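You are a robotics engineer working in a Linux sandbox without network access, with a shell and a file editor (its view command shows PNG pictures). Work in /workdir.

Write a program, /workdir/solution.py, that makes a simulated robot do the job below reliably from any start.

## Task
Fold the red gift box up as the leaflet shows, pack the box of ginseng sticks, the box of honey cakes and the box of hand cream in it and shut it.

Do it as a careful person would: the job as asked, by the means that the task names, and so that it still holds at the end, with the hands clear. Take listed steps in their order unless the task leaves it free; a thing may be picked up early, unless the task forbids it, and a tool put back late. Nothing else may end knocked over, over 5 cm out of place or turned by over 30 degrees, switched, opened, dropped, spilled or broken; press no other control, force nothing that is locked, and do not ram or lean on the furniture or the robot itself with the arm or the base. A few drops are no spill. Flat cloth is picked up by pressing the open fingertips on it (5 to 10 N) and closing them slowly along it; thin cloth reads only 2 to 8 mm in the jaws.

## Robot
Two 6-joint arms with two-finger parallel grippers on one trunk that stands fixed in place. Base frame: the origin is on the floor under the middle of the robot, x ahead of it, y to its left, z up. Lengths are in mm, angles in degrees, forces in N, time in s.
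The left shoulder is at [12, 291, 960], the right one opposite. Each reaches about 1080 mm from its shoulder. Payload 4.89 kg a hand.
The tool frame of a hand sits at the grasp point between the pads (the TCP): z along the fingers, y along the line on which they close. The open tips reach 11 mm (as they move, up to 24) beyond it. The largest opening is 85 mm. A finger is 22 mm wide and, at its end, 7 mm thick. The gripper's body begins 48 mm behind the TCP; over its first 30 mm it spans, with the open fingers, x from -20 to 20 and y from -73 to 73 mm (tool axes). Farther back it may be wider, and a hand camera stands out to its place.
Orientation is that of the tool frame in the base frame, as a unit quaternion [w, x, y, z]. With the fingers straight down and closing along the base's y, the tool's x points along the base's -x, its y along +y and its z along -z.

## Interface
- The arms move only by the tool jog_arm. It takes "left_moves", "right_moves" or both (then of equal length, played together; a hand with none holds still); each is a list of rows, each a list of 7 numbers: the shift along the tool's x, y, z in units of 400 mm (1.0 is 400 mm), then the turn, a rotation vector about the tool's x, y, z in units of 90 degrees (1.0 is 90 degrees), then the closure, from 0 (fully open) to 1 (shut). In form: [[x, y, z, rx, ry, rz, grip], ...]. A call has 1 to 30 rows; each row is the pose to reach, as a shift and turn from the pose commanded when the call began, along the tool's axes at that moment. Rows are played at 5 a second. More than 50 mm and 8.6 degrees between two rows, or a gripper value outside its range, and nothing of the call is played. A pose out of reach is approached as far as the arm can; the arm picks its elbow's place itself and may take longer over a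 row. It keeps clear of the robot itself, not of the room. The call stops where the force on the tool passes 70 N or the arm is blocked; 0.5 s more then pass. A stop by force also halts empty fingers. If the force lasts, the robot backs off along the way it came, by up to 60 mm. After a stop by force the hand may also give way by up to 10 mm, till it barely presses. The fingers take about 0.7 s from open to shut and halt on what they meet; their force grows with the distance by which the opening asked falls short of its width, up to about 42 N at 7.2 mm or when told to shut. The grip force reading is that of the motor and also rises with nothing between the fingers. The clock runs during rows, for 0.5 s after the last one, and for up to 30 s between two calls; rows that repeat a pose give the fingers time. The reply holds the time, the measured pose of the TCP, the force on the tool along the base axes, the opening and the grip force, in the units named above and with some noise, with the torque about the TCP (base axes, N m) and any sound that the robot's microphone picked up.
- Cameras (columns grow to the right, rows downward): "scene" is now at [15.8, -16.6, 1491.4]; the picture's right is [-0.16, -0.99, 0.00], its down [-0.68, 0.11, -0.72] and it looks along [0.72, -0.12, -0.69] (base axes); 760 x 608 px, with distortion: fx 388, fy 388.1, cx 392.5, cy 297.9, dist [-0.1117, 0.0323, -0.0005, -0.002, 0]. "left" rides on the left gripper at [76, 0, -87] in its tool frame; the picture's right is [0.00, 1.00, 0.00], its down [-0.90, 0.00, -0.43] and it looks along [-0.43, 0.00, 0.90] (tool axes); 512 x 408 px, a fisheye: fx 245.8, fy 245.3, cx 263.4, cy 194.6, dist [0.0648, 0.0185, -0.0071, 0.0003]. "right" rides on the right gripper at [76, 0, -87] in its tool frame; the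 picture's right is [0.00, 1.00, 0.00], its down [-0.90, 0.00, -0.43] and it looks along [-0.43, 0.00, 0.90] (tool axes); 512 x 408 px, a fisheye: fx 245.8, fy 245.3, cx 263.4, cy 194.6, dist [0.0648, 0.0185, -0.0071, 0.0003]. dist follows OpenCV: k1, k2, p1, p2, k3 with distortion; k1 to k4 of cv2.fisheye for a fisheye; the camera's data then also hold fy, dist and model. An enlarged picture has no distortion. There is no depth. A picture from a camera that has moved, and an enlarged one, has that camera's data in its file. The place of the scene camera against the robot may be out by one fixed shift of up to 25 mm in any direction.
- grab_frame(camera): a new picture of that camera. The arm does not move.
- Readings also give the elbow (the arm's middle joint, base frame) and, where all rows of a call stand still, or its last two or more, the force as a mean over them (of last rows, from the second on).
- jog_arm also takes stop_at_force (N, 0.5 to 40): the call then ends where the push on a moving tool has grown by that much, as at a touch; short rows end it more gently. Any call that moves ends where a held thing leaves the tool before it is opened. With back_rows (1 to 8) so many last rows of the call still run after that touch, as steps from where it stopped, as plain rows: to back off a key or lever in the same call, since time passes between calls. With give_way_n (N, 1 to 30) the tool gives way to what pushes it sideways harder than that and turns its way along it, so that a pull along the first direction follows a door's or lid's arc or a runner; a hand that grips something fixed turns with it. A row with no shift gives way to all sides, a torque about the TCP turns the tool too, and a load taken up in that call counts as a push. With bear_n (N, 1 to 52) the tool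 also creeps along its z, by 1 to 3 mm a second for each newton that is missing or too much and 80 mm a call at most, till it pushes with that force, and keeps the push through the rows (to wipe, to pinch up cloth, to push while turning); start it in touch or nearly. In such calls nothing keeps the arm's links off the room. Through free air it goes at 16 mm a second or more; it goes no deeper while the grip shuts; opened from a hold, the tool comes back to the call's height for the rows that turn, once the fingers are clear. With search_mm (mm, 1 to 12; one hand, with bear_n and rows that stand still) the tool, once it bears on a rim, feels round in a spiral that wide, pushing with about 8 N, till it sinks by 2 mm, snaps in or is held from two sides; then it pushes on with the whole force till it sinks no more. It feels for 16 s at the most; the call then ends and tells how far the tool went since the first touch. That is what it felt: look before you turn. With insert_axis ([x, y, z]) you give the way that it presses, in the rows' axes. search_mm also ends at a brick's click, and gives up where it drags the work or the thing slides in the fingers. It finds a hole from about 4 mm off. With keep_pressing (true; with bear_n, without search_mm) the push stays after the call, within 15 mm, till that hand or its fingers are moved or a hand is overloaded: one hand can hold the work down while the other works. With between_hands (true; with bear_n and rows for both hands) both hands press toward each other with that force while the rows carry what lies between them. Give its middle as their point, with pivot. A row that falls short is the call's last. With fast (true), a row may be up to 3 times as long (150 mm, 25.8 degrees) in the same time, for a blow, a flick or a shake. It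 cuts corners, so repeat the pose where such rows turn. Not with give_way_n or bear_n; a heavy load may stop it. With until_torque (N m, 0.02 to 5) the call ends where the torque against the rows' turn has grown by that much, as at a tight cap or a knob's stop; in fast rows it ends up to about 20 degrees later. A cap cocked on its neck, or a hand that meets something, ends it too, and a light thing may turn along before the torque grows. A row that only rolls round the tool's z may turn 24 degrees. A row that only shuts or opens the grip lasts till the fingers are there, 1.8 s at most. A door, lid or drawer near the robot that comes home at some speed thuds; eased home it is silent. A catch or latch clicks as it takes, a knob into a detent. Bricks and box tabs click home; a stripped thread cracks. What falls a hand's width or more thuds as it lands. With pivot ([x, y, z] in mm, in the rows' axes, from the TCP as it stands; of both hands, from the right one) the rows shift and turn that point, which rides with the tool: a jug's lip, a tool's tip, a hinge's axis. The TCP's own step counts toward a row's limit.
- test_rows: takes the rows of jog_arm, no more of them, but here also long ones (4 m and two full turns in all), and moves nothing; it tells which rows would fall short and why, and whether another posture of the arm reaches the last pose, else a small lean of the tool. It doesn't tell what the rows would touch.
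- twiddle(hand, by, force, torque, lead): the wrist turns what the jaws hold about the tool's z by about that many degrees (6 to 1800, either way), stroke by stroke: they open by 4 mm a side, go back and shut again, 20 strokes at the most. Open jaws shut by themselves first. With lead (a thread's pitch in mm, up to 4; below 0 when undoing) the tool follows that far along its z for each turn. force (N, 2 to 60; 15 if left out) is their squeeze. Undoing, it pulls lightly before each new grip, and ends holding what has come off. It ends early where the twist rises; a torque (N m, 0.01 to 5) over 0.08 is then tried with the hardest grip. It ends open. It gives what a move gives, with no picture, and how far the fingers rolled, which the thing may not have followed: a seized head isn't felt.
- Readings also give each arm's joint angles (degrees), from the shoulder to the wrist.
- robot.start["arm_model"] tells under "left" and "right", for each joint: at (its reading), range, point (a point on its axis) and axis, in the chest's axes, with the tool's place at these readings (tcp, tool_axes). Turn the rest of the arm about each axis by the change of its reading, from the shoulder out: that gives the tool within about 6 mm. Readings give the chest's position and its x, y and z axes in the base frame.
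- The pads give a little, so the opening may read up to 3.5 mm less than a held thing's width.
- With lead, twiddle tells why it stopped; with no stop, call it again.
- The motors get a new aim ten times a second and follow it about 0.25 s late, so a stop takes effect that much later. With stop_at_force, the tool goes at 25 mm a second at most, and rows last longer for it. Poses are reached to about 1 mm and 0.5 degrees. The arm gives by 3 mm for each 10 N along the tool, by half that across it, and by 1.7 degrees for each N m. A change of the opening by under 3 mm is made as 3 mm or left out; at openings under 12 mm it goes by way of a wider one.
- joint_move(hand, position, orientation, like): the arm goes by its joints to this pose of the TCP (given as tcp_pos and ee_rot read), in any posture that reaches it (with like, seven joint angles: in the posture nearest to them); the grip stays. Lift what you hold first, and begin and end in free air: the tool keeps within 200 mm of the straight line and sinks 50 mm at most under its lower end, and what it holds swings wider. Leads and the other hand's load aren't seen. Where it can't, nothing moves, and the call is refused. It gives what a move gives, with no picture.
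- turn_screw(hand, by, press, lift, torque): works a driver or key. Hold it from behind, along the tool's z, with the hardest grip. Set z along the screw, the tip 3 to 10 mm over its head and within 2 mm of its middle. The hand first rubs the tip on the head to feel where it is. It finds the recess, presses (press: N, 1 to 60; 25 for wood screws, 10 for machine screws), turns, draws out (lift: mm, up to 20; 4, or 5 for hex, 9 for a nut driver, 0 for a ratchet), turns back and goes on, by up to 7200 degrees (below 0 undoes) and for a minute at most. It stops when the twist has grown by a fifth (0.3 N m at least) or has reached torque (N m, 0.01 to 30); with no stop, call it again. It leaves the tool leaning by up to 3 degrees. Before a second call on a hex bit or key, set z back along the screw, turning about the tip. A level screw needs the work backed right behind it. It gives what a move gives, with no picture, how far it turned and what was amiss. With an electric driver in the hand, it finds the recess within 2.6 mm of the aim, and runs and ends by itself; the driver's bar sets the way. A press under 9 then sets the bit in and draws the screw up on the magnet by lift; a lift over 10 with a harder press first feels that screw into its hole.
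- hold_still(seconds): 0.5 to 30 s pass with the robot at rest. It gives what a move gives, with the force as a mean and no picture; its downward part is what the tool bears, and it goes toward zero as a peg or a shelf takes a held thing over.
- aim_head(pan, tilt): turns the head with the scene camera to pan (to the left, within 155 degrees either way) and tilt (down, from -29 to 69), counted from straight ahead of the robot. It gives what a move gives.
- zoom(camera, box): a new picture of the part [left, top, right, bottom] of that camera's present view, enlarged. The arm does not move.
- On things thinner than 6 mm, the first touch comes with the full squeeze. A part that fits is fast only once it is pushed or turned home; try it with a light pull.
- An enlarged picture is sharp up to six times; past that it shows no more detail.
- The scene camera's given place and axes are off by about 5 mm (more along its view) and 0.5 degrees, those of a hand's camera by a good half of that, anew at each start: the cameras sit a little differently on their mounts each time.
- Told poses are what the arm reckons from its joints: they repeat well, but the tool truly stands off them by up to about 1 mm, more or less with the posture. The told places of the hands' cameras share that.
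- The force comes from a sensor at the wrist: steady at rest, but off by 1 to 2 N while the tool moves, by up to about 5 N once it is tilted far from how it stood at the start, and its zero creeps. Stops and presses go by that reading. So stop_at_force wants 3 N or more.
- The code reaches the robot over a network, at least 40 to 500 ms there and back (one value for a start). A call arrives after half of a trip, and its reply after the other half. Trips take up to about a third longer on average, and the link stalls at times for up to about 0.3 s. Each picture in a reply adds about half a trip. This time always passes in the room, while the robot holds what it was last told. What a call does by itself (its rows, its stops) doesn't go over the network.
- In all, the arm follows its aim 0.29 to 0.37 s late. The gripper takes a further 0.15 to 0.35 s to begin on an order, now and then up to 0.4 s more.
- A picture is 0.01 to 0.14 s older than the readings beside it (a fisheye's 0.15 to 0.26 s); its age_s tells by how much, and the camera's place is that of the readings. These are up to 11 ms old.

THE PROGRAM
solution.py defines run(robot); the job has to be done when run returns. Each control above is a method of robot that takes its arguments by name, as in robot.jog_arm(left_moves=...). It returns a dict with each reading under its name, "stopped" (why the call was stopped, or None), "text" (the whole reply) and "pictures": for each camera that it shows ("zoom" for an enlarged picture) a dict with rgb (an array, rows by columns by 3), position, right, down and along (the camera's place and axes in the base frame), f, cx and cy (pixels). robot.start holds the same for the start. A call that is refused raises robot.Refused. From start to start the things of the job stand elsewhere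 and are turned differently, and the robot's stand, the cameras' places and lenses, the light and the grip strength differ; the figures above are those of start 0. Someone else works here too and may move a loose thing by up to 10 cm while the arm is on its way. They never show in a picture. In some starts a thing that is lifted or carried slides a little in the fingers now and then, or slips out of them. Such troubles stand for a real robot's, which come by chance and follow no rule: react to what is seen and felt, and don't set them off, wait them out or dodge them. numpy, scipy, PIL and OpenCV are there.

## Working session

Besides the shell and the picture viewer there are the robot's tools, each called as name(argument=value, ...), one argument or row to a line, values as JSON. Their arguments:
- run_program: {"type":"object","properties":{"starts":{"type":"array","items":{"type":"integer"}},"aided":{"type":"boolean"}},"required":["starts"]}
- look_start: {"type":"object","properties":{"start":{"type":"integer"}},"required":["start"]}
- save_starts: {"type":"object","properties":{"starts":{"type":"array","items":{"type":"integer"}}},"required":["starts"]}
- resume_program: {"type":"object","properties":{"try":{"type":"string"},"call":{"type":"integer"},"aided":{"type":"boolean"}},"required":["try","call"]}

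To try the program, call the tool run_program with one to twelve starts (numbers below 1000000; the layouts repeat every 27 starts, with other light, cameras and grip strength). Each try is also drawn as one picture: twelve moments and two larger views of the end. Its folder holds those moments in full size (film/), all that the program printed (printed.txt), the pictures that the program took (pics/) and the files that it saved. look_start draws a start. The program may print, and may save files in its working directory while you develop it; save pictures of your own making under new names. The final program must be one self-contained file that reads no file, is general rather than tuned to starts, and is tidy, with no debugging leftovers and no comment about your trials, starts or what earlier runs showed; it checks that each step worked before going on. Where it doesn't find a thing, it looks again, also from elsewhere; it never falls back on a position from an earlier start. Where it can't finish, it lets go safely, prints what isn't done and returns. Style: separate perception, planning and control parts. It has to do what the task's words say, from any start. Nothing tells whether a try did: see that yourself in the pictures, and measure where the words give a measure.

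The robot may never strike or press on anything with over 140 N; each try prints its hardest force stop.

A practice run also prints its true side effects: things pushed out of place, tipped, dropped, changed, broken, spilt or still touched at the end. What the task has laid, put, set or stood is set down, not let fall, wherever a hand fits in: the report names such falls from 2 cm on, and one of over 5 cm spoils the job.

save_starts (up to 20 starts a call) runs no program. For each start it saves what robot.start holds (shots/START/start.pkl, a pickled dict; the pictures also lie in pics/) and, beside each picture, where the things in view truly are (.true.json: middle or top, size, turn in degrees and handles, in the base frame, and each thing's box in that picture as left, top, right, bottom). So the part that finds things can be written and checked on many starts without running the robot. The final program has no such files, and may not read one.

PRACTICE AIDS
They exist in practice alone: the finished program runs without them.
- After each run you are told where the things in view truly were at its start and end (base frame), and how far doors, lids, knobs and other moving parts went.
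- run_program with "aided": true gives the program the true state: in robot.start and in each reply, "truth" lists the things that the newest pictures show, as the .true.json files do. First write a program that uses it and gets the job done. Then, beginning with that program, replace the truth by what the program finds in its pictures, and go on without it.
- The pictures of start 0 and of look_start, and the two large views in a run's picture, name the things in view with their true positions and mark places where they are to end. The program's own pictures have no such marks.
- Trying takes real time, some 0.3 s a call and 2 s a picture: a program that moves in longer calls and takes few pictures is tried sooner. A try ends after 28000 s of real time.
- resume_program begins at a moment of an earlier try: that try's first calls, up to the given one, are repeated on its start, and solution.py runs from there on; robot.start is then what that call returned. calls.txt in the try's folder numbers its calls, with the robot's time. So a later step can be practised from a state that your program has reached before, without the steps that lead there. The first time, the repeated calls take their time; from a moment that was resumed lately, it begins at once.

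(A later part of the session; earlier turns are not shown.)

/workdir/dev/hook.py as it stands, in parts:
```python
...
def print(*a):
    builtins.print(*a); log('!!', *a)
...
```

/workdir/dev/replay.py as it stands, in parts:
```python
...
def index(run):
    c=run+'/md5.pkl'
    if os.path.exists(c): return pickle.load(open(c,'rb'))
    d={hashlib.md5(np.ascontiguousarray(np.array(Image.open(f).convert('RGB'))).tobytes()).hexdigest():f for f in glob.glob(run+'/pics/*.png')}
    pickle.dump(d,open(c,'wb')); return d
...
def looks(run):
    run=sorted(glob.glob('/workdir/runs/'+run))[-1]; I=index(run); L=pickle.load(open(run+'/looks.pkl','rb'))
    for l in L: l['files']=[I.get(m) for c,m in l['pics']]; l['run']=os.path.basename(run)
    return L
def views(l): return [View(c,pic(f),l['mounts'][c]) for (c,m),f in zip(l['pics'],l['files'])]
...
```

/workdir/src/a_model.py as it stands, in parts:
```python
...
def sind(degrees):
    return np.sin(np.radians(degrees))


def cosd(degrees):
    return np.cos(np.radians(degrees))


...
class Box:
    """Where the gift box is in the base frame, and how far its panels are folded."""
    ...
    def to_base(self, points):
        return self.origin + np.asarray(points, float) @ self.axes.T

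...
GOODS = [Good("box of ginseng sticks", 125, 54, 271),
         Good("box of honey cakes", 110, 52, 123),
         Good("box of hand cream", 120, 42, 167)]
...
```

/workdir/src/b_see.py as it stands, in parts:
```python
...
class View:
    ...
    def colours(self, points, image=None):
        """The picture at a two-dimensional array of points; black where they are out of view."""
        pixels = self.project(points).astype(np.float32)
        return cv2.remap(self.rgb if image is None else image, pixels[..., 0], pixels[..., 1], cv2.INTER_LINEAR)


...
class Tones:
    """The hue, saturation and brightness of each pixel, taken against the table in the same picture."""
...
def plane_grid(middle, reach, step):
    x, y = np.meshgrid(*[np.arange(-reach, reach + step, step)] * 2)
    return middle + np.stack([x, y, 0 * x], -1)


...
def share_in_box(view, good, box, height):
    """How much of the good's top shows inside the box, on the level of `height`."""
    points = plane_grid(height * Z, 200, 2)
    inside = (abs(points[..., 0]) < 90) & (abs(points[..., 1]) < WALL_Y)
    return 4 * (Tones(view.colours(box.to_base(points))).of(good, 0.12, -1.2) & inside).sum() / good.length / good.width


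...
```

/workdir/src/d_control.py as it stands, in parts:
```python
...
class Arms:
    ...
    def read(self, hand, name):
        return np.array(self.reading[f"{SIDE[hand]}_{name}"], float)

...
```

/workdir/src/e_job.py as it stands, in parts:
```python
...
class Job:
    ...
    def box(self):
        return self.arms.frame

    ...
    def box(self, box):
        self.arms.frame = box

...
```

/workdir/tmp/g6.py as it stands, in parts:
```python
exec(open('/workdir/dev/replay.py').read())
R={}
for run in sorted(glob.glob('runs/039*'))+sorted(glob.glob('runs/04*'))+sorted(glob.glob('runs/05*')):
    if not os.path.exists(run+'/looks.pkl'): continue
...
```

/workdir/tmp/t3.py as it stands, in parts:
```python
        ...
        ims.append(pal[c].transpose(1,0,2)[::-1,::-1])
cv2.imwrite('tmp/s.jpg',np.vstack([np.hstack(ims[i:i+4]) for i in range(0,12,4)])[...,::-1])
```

```bash
cd /workdir; grep -n "INBOX\|!!" runs/055_start1021/log.txt | cut -c1-150; grep -n "LOOK" runs/055_start1057/log.txt | cut -c1-150 | tail -22; cat dev/replay.py
```

```text
228:  INBOX box of ginseng sticks True
253:  INBOX box of honey cakes False
255:  INBOX box of honey cakes False
257:!! Could not pack the box of honey cakes: it isn't seen in the box
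264:  INBOX box of honey cakes False
266:  INBOX box of honey cakes False
274:!! Could not pack the box of honey cakes: it is nowhere to be seen
281:  INBOX box of honey cakes False
283:  INBOX box of honey cakes False
291:!! Could not pack the box of honey cakes: it is nowhere to be seen
298:  INBOX box of honey cakes False
300:  INBOX box of honey cakes False
308:!! Could not pack the box of honey cakes: it is nowhere to be seen
312:!! Not done: pack the box of honey cakes; pack the box of hand cream; turn in the right wing; turn in the left wing; crease the flap; shut the lid
194:  LOOK#231 2.1s [582.1  57.  724.2] -89.5 moved[-0.2  0. ] sup[(54, 0), (183, 7), (172, 0)] ro=43 ERR[ 2.   0.  -0.8] y-0.5 F+17 lfe-4 ls-4 li+4
212:  LOOK#250 2.5s [582.2  56.3 724.2] -89.6 moved[0.7 0.1] sup[(63, 0), (221, 7), (111, 0)] ro=91 ERR[ 1.7  0.1 -0.8] y-0.6 F+15 ls-5 li+5
219:  LOOK#258 0.4s [580.4  57.2 724.2] -89.1 moved[-0.8 -1.7] sup[(178, 7), (79, 0), (156, 0)]  ERR[ 1.8 -0.6 -0.8] y-0.1 F+14 ls-5 li+5
234:  LOOK#275 0.5s [580.4  57.2 724.2] -89.2 moved[-0.  -0.1] sup[(175, 24), (10, 6), (109, 4)]  ERR[ 1.8 -0.7 -0.8] y-0.2 F+14 ls-5 li+5
244:  LOOK#286 0.5s [580.6  57.5 724.2] -89.2 moved[-0.4  0.3] sup[(185, 6), (82, 0), (157, 10)]  ERR[ 1.5 -0.4 -0.8] y-0.2 F+12 ls-5 li+5
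259:  LOOK#303 2.9s FAILED
274:  LOOK#319 0.5s [580.5  57.5 724.2] -89.1 moved[ 0.1 -0.1] sup[(184, 5), (85, 0), (157, 11)]  ERR[ 1.5 -0.6 -0.8] y-0.1 F+10 ls-5 li+5
294:  LOOK#341 0.4s [580.3  57.3 724.2] -89.2 moved[ 0.2 -0.1] sup[(172, 22), (8, 5), (111, 19)]  ERR[ 1.7 -0.7 -0.8] y-0.2 F+9 ls-5 li+5
304:  LOOK#352 0.5s [580.6  57.6 724.2] -89.2 moved[-0.3  0.3] sup[(189, 8), (81, 0), (157, 17)]  ERR[ 1.4 -0.4 -0.8] y-0.2 F+10 ls-5 li+5
319:  LOOK#369 0.3s [580.4  57.5 724.2] -89.2 moved[ 0.1 -0.2] sup[(154, 8), (14, 10), (114, 20)]  ERR[ 1.5 -0.6 -0.8] y-0.2 F+8 ls-5 li+5
331:  LOOK#382 0.4s [581.1  58.9 724.2] -89.3 moved[-1.4  0.7] sup[(181, 0), (163, 11), (111, 2)]  ERR[ 0.1  0.1 -0.8] y-0.3 ls-5 li+5
333:  LOOK#386 0.4s [581.2  58.4 724.2] -89.2 moved[0.5 0.1] sup[(173, 0), (181, 11), (121, 3)]  ERR[ 0.6  0.2 -0.8] y-0.2 ls-5 li+5
337:  LOOK#392 0.5s [581.2  57.7 724.2] -89.5 moved[0.6 0. ] sup[(90, 0), (161, 12), (126, 0)]  ERR[ 1.3  1.2 -0.8] y-0.5 ls-5 li+4
343:  LOOK#400 3.2s [581.3  59.3 724.2] -89.3 moved[-1.5  0.1] sup[(69, 0), (167, 11), (119, 1)] rw=97 ERR[-0.3  1.3 -0.8] y-0.3 ls-5 li+4
350:  LOOK#408 0.5s [579.6  57.9 724.2] -89.0 moved[ 1.4 -1.7] sup[(79, 13), (159, 3), (130, 7)]  ERR[ 1.1 -0.4 -0.8] y-0.0 
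352:  LOOK#412 0.4s [579.4  57.6 724.2] -88.9 moved[ 0.3 -0.2] sup[(88, 15), (158, 3), (136, 3)]  ERR[ 1.4 -0.6 -0.8] y0.1 
356:  LOOK#418 0.4s [579.7  55.4 724.2] -88.7 moved[2.2 0.2] sup[(96, 7), (78, 1), (142, 0)]  ERR[ 1.6 -0.3 -0.8] y0.3 li+4
362:  LOOK#426 3.3s [579.9  55.  724.2] -88.7 moved[0.4 0.2] sup[(105, 9), (78, 0), (130, 1)] lw=99 ERR[ 1.9 -0.1 -0.8] y0.3 
371:  LOOK#436 1.7s [579.3  54.6 724.2] -88.6 moved[ 0.5 -0.6] sup[(137, 0), (76, 0), (70, 12)] T=35 ERR[ 2.4 -0.7 -0.8] y-0.6 
378:  LOOK#444 0.5s [579.5  56.9 724.2] -88.8 moved[-2.4  0.2] sup[(27, 4), (176, 0), (71, 1)]  ERR[ 0.  -0.5 -0.8] y-0.8 rbe-4
380:  LOOK#448 0.3s [579.5  56.6 724.2] -88.8 moved[ 0.4 -0. ] sup[(32, 3), (177, 0), (70, 1)]  ERR[ 0.4 -0.5 -0.8] y-0.8 rbe-4
390:  LOOK#460 1.4s [577.4  55.5 724.2] -88.7 moved[ 1.1 -2.2] sup[(129, 0), (142, 1), (103, 0)] L=83 ERR[ 1.5  0.3 -0.8] y-0.7 rbe-4
"""helpers: replay the looks of a run offline"""
import sys,glob,json,pickle,hashlib,os,numpy as np,cv2
from PIL import Image
np.set_printoptions(precision=1,suppress=True,linewidth=200)
exec(''.join(open(f'/workdir/src/{f}.py').read() for f in('a_model','b_see','c_plan')))
def index(run):
    c=run+'/md5.pkl'
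    if os.path.exists(c): return pickle.load(open(c,'rb'))
    d={hashlib.md5(np.ascontiguousarray(np.array(Image.open(f).convert('RGB'))).tobytes()).hexdigest():f for f in glob.glob(run+'/pics/*.png')}
    pickle.dump(d,open(c,'wb')); return d
def pic(f):
    d=json.load(open(f[:-4]+'.json')); d={k:(np.array(v,float) if isinstance(v,list) else v) for k,v in d.items()}; d['rgb']=np.array(Image.open(f).convert('RGB')); d['file']=f; return d
def looks(run):
    run=sorted(glob.glob('/workdir/runs/'+run))[-1]; I=index(run); L=pickle.load(open(run+'/looks.pkl','rb'))
    for l in L: l['files']=[I.get(m) for c,m in l['pics']]; l['run']=os.path.basename(run)
    return L
def views(l): return [View(c,pic(f),l['mounts'][c]) for (c,m),f in zip(l['pics'],l['files'])]
def overlay(V,box,out='/workdir/tmp/o.jpg',w=640):
    ims=[]
    for v in V:
        im=np.ascontiguousarray(v.picture['rgb'][...,::-1]); k=w/im.shape[1]; im=cv2.resize(im,(w,int(w*.8)),interpolation=cv2.INTER_CUBIC)
        e=Edges(v,box); ok=np.isfinite(e.shifts(1.5+e.pixel/2)); bad=e.contradicted()
        for p,a,b in zip(v.project(e.point),ok,bad): cv2.circle(im,(int((p[0]+.5)*k),int((p[1]+.5)*k)),2 if b else 1,(255,0,0) if b else (0,255,0) if a else (0,255,255),-1)
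        ims.append(im)
    if len(ims)==3: ims.append(0*ims[0])
    cv2.imwrite(out,np.vstack([np.hstack(ims[i:i+2]) for i in range(0,len(ims),2)]) if len(ims)>1 else ims[0],[1,88])
def eyes(l,V):
    E=Eyes(None); E.mounts=dict(l['mounts']); E.calibrated=l['cal']; E.box_views=lambda b:V; return E
```

```bash
cd /workdir && cat > tmp/ib.py <<'E'
exec(open('/workdir/dev/replay.py').read())
from PIL import Image,ImageDraw
L=[l for l in looks('055_start1021') if l['kind']=='inbox'][:3]+[l for l in looks('055_start1057') if l['kind']=='inbox'][:6]
M=Image.new('RGB',(3*480,3*384))
for i,l in enumerate(L):
    v=views(l)[0]; im=Image.fromarray(np.uint8(v.picture['rgb'])).resize((480,384)); ImageDraw.Draw(im).text((4,2),f"{l['n']} {l['good'][7:12]} {[round(share_in_box(v,h,Box(*l['box']),l['height']),2) for h in GOODS]}".replace('np.float64',''),fill=(0,255,0),font_size=16); M.paste(im,(i%3*480,i//3*384))
M.save('tmp/s.jpg',quality=88)
E
python3 tmp/ib.py
```

```text
(no output)
```

View /workdir/tmp/s.jpg

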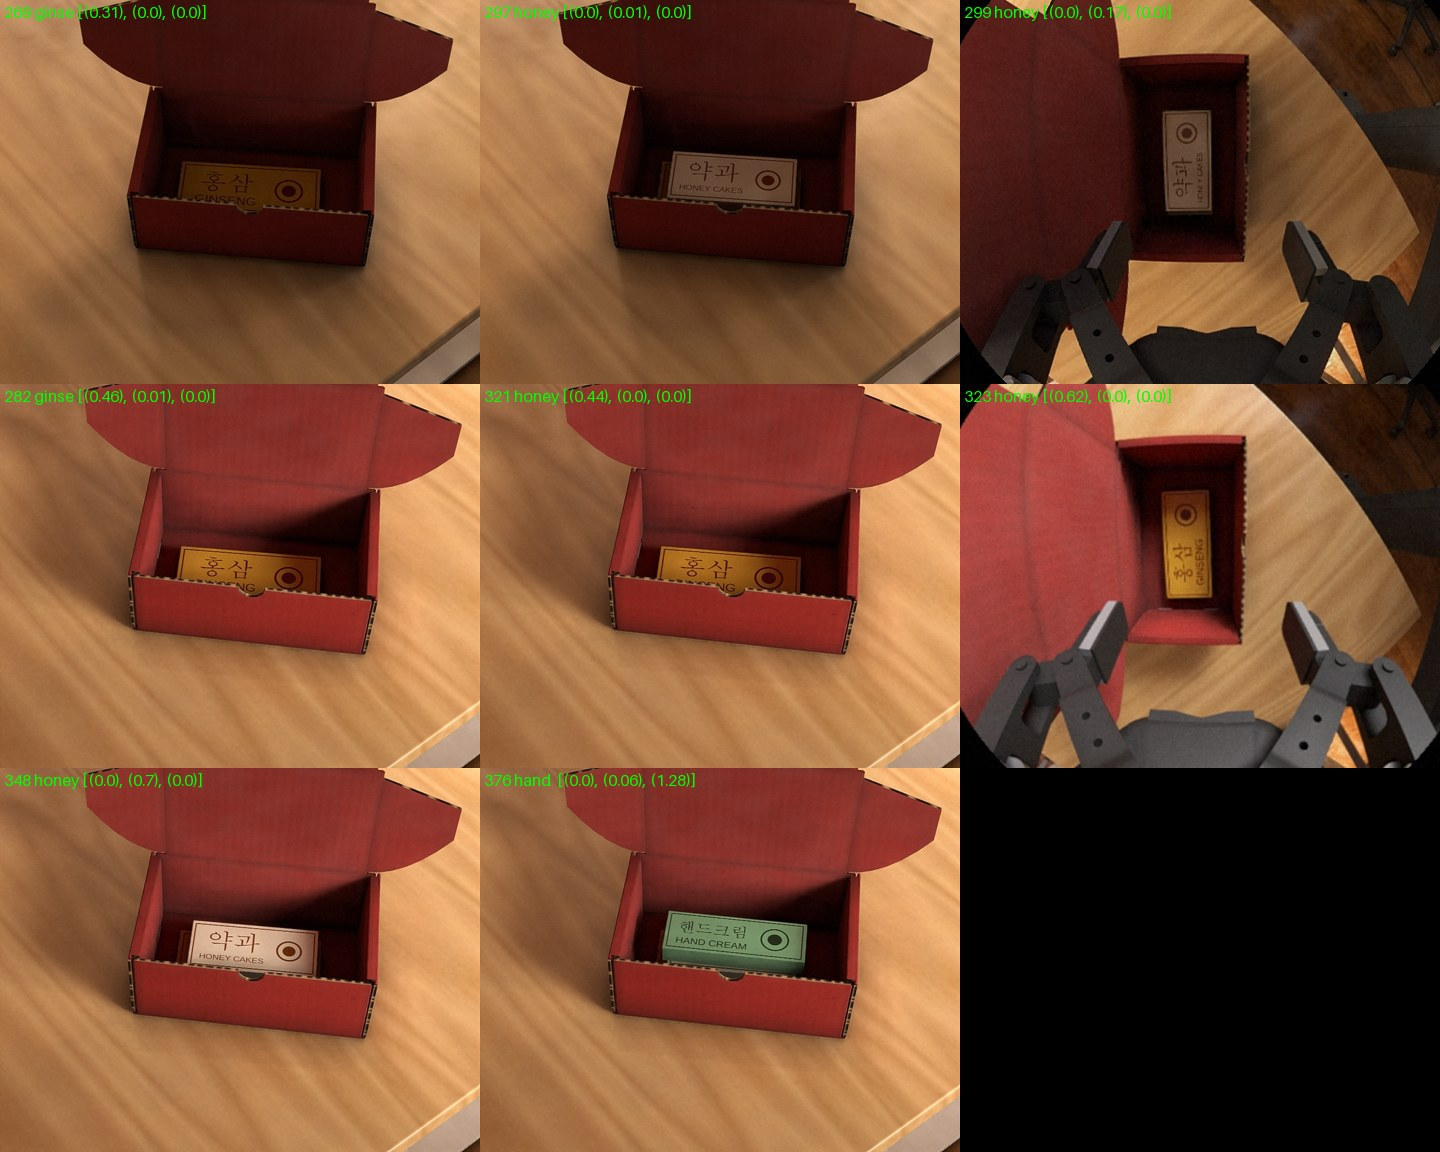

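```bash
cd /workdir && cat > tmp/ib2.py <<'E'
exec(open('/workdir/dev/replay.py').read())
import matplotlib; matplotlib.use('Agg'); import matplotlib.pyplot as plt
fig,ax=plt.subplots(1,2,figsize=(15,8)); C={0:'gold',1:'gray',2:'green'}
D=[]
for run in sorted(glob.glob('runs/039*'))+sorted(glob.glob('runs/05*')):
    if not os.path.exists(run+'/looks.pkl'): continue
    for l in looks(os.path.basename(run)):
        if l['kind']!='inbox' or not l['files'][0]: continue
        D.append(l); v=views(l)[0]; box=Box(*l['box']); k=[g.name for g in GOODS].index(l['good'])
        pts=plane_grid(l['height']*Z,200,2); tn=Tones(v.colours(box.to_base(pts)))
        a,b=tn.saturation*cosd(tn.hue),tn.saturation*sind(tn.hue)
        m=(abs(pts[...,0]+3)<45)&(pts[...,1]>(8 if k==0 else -5))&(pts[...,1]<16)
        ins=(abs(pts[...,0])<90)&(abs(pts[...,1])<59)&((pts[...,1]>32)|(abs(pts[...,0])>72))
        ax[0].plot(a[ins][::12],b[ins][::12],'r.',ms=1); ax[0].plot(a[m][::4],b[m][::4],'.',color=C[k],ms=2)
        ax[1].plot(a[ins][::12],tn.brightness[ins][::12],'r.',ms=1); ax[1].plot(a[m][::4],tn.brightness[m][::4],'.',color=C[k],ms=2)
        print(run[5:],l['n'],v.camera,l['good'][7:12],l['found'],'%.2f %.2f %.2f'%(np.median(a[m]),np.median(b[m]),np.median(tn.brightness[m])))
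pickle.dump(D,open('tmp/inbox.pkl','wb'))
for a in ax: a.grid(); a.set_xlim(-.8,2)
plt.tight_layout(); plt.savefig('tmp/p.png',dpi=80)
E
python3 tmp/ib2.py | sort -k4,4 -s
```

```text
Traceback (most recent call last):
  File "/workdir/tmp/ib2.py", line 2, in <module>
    import matplotlib; matplotlib.use('Agg'); import matplotlib.pyplot as plt
    ^^^^^^^^^^^^^^^^^
ModuleNotFoundError: No module named 'matplotlib'
```

```bash
cd /workdir && grep -n "LOOK\|STEP" runs/055_start1057/log.txt | cut -c1-150 | sed -n '12,48p'
```

```text
80:  LOOK#96 0.4s [581.4  54.7 724.2] -89.3 moved[ 0. -0.] sup[(33, 1), (189, 13), (214, 17)]  ERR[ 1.2 -1.7 -0.8] y-0.3 
87:  LOOK#105 3.5s [583.5  54.6 724.2] -89.1 moved[0.2 2.2] sup[(54, 0), (133, 10), (292, 17)] F=86 ERR[ 1.4 -0.5 -0.8] y-1.1 
88:== STEP 4 after call 105 t=197.3 real=420: fold up the back wall
97:  LOOK#116 0.4s [581.4  54.8 724.2] -88.9 moved[-0.2 -2.1] sup[(34, 0), (174, 10), (335, 21)]  ERR[ 1.2 -0.7 -0.8] y-0.9 
104:  LOOK#125 2.9s [580.1  54.9 724.2] -89.4 moved[-0.2 -1.3] sup[(38, 0), (194, 7), (380, 0)] B=89 ERR[ 1.1  0.  -0.8] y-0.4 
105:== STEP 5 after call 125 t=247.5 real=512: turn in the right front ear
110:  LOOK#132 3.9s [581.7  55.2 724.2] -89.1 moved[-0.3  1.6] sup[(43, 0), (225, 6), (366, 0)] rfe=87 ERR[ 0.8 -0.3 -0.8] y-0.1 
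111:== STEP 6 after call 132 t=274.6 real=565: turn in the right back ear
116:  LOOK#139 3.4s [581.7  55.3 724.2] -89.1 moved[-0.1  0. ] sup[(46, 0), (231, 1), (333, 3)] rbe=85 ERR[ 1.7 -0.3 -0.8] y-0.1 
117:== STEP 7 after call 139 t=300.7 real=623: turn in the left front ear
122:  LOOK#146 0.4s [581.6  55.4 724.2] -89.0 moved[-0.1 -0.1] sup[(155, 12), (149, 4), (311, 9)]  ERR[ 0.6 -0.4 -0.8] y0.0 
127:  LOOK#153 0.4s [581.7  55.2 724.2] -89.0 moved[0.2 0.2] sup[(138, 11), (63, 3), (281, 2)]  ERR[ 0.8 -0.3 -0.8] y0.0 
132:  LOOK#160 4.3s [581.8  55.1 724.2] -89.0 moved[0.1 0. ] sup[(156, 11), (63, 3), (266, 2)] lfe=87 ERR[ 0.9 -0.2 -0.8] y0.0 
133:== STEP 8 after call 160 t=345.0 real=733: turn in the left back ear
138:  LOOK#167 3.7s [581.8  54.9 724.2] -88.9 moved[ 0.3 -0. ] sup[(174, 7), (47, 2), (239, 4)] lbe=84 ERR[ 1.1 -0.2 -0.8] y0.1 
139:== STEP 9 after call 167 t=371.5 real=801: set the front and back walls upright
145:  LOOK#175 1.4s [582.   55.7 724.2] -89.0 moved[-0.8  0.2] sup[(231, 11), (71, 3), (206, 3)] F=100 ERR[ 1.3 -0.  -0.8] y0.0 F+13
146:== STEP 10 after call 175 t=392.3 real=855: raise the left outer wall
156:  LOOK#187 2.2s [581.9  55.8 724.2] -89.0 moved[-0.2 -0.1] sup[(174, 10), (95, 5), (181, 3)] lo=44 ERR[ 0.1 -1.1 -0.8] y-0.0 F+15
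157:== STEP 11 after call 187 t=417.5 real=922: lock the left inner wall
170:  LOOK#202 2.5s [582.   57.4 724.2] -89.1 moved[-1.5  0.1] sup[(208, 8), (96, 4), (149, 3)] lo=93 ERR[ 0.6 -1.1 -0.8] y-0.1 F+15 li+4
171:== STEP 12 after call 202 t=454.1 real=1018: raise the right outer wall
178:  LOOK#211 0.5s [581.8  57.  724.2] -89.3 moved[ 0.3 -0.2] sup[(150, 0), (279, 7), (178, 1)]  ERR[ 1.  -0.2 -0.8] y-0.3 F+15 li+4
182:  LOOK#217 0.4s [582.1  56.8 724.2] -89.4 moved[0.2 0.3] sup[(58, 0), (254, 6), (173, 0)]  ERR[ 1.2  0.1 -0.8] y-0.4 F+16 lfe-4 ls-4 li+4
194:  LOOK#231 2.1s [582.1  57.  724.2] -89.5 moved[-0.2  0. ] sup[(54, 0), (183, 7), (172, 0)] ro=43 ERR[ 2.   0.  -0.8] y-0.5 F+17 lfe-4 ls-4 li+4
195:== STEP 13 after call 231 t=501.5 real=1131: lock the right inner wall
212:  LOOK#250 2.5s [582.2  56.3 724.2] -89.6 moved[0.7 0.1] sup[(63, 0), (221, 7), (111, 0)] ro=91 ERR[ 1.7  0.1 -0.8] y-0.6 F+15 ls-5 li+5
213:== STEP 14 after call 250 t=544.1 real=1244: pack the box of ginseng sticks
219:  LOOK#258 0.4s [580.4  57.2 724.2] -89.1 moved[-0.8 -1.7] sup[(178, 7), (79, 0), (156, 0)]  ERR[ 1.8 -0.6 -0.8] y-0.1 F+14 ls-5 li+5
234:  LOOK#275 0.5s [580.4  57.2 724.2] -89.2 moved[-0.  -0.1] sup[(175, 24), (10, 6), (109, 4)]  ERR[ 1.8 -0.7 -0.8] y-0.2 F+14 ls-5 li+5
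242:== STEP 15 after call 282 t=594.9 real=1336: pack the box of honey cakes
244:  LOOK#286 0.5s [580.6  57.5 724.2] -89.2 moved[-0.4  0.3] sup[(185, 6), (82, 0), (157, 10)]  ERR[ 1.5 -0.4 -0.8] y-0.2 F+12 ls-5 li+5
259:  LOOK#303 2.9s FAILED
274:  LOOK#319 0.5s [580.5  57.5 724.2] -89.1 moved[ 0.1 -0.1] sup[(184, 5), (85, 0), (157, 11)]  ERR[ 1.5 -0.6 -0.8] y-0.1 F+10 ls-5 li+5
294:  LOOK#341 0.4s [580.3  57.3 724.2] -89.2 moved[ 0.2 -0.1] sup[(172, 22), (8, 5), (111, 19)]  ERR[ 1.7 -0.7 -0.8] y-0.2 F+9 ls-5 li+5
302:== STEP 16 after call 348 t=701.2 real=1531: pack the box of hand cream
304:  LOOK#352 0.5s [580.6  57.6 724.2] -89.2 moved[-0.3  0.3] sup[(189, 8), (81, 0), (157, 17)]  ERR[ 1.4 -0.4 -0.8] y-0.2 F+10 ls-5 li+5
```

```bash
cd /workdir && ls && wc -l src/*.py
```

```text
bak
dev
last.sh
lg.sh
lg2.sh
mk.sh
pics
runs
sheet.py
shots
solution.py
src
start0
tmp
  162 src/a_model.py
  424 src/b_see.py
  479 src/c_plan.py
  169 src/d_control.py
  554 src/e_job.py
 1788 total
```

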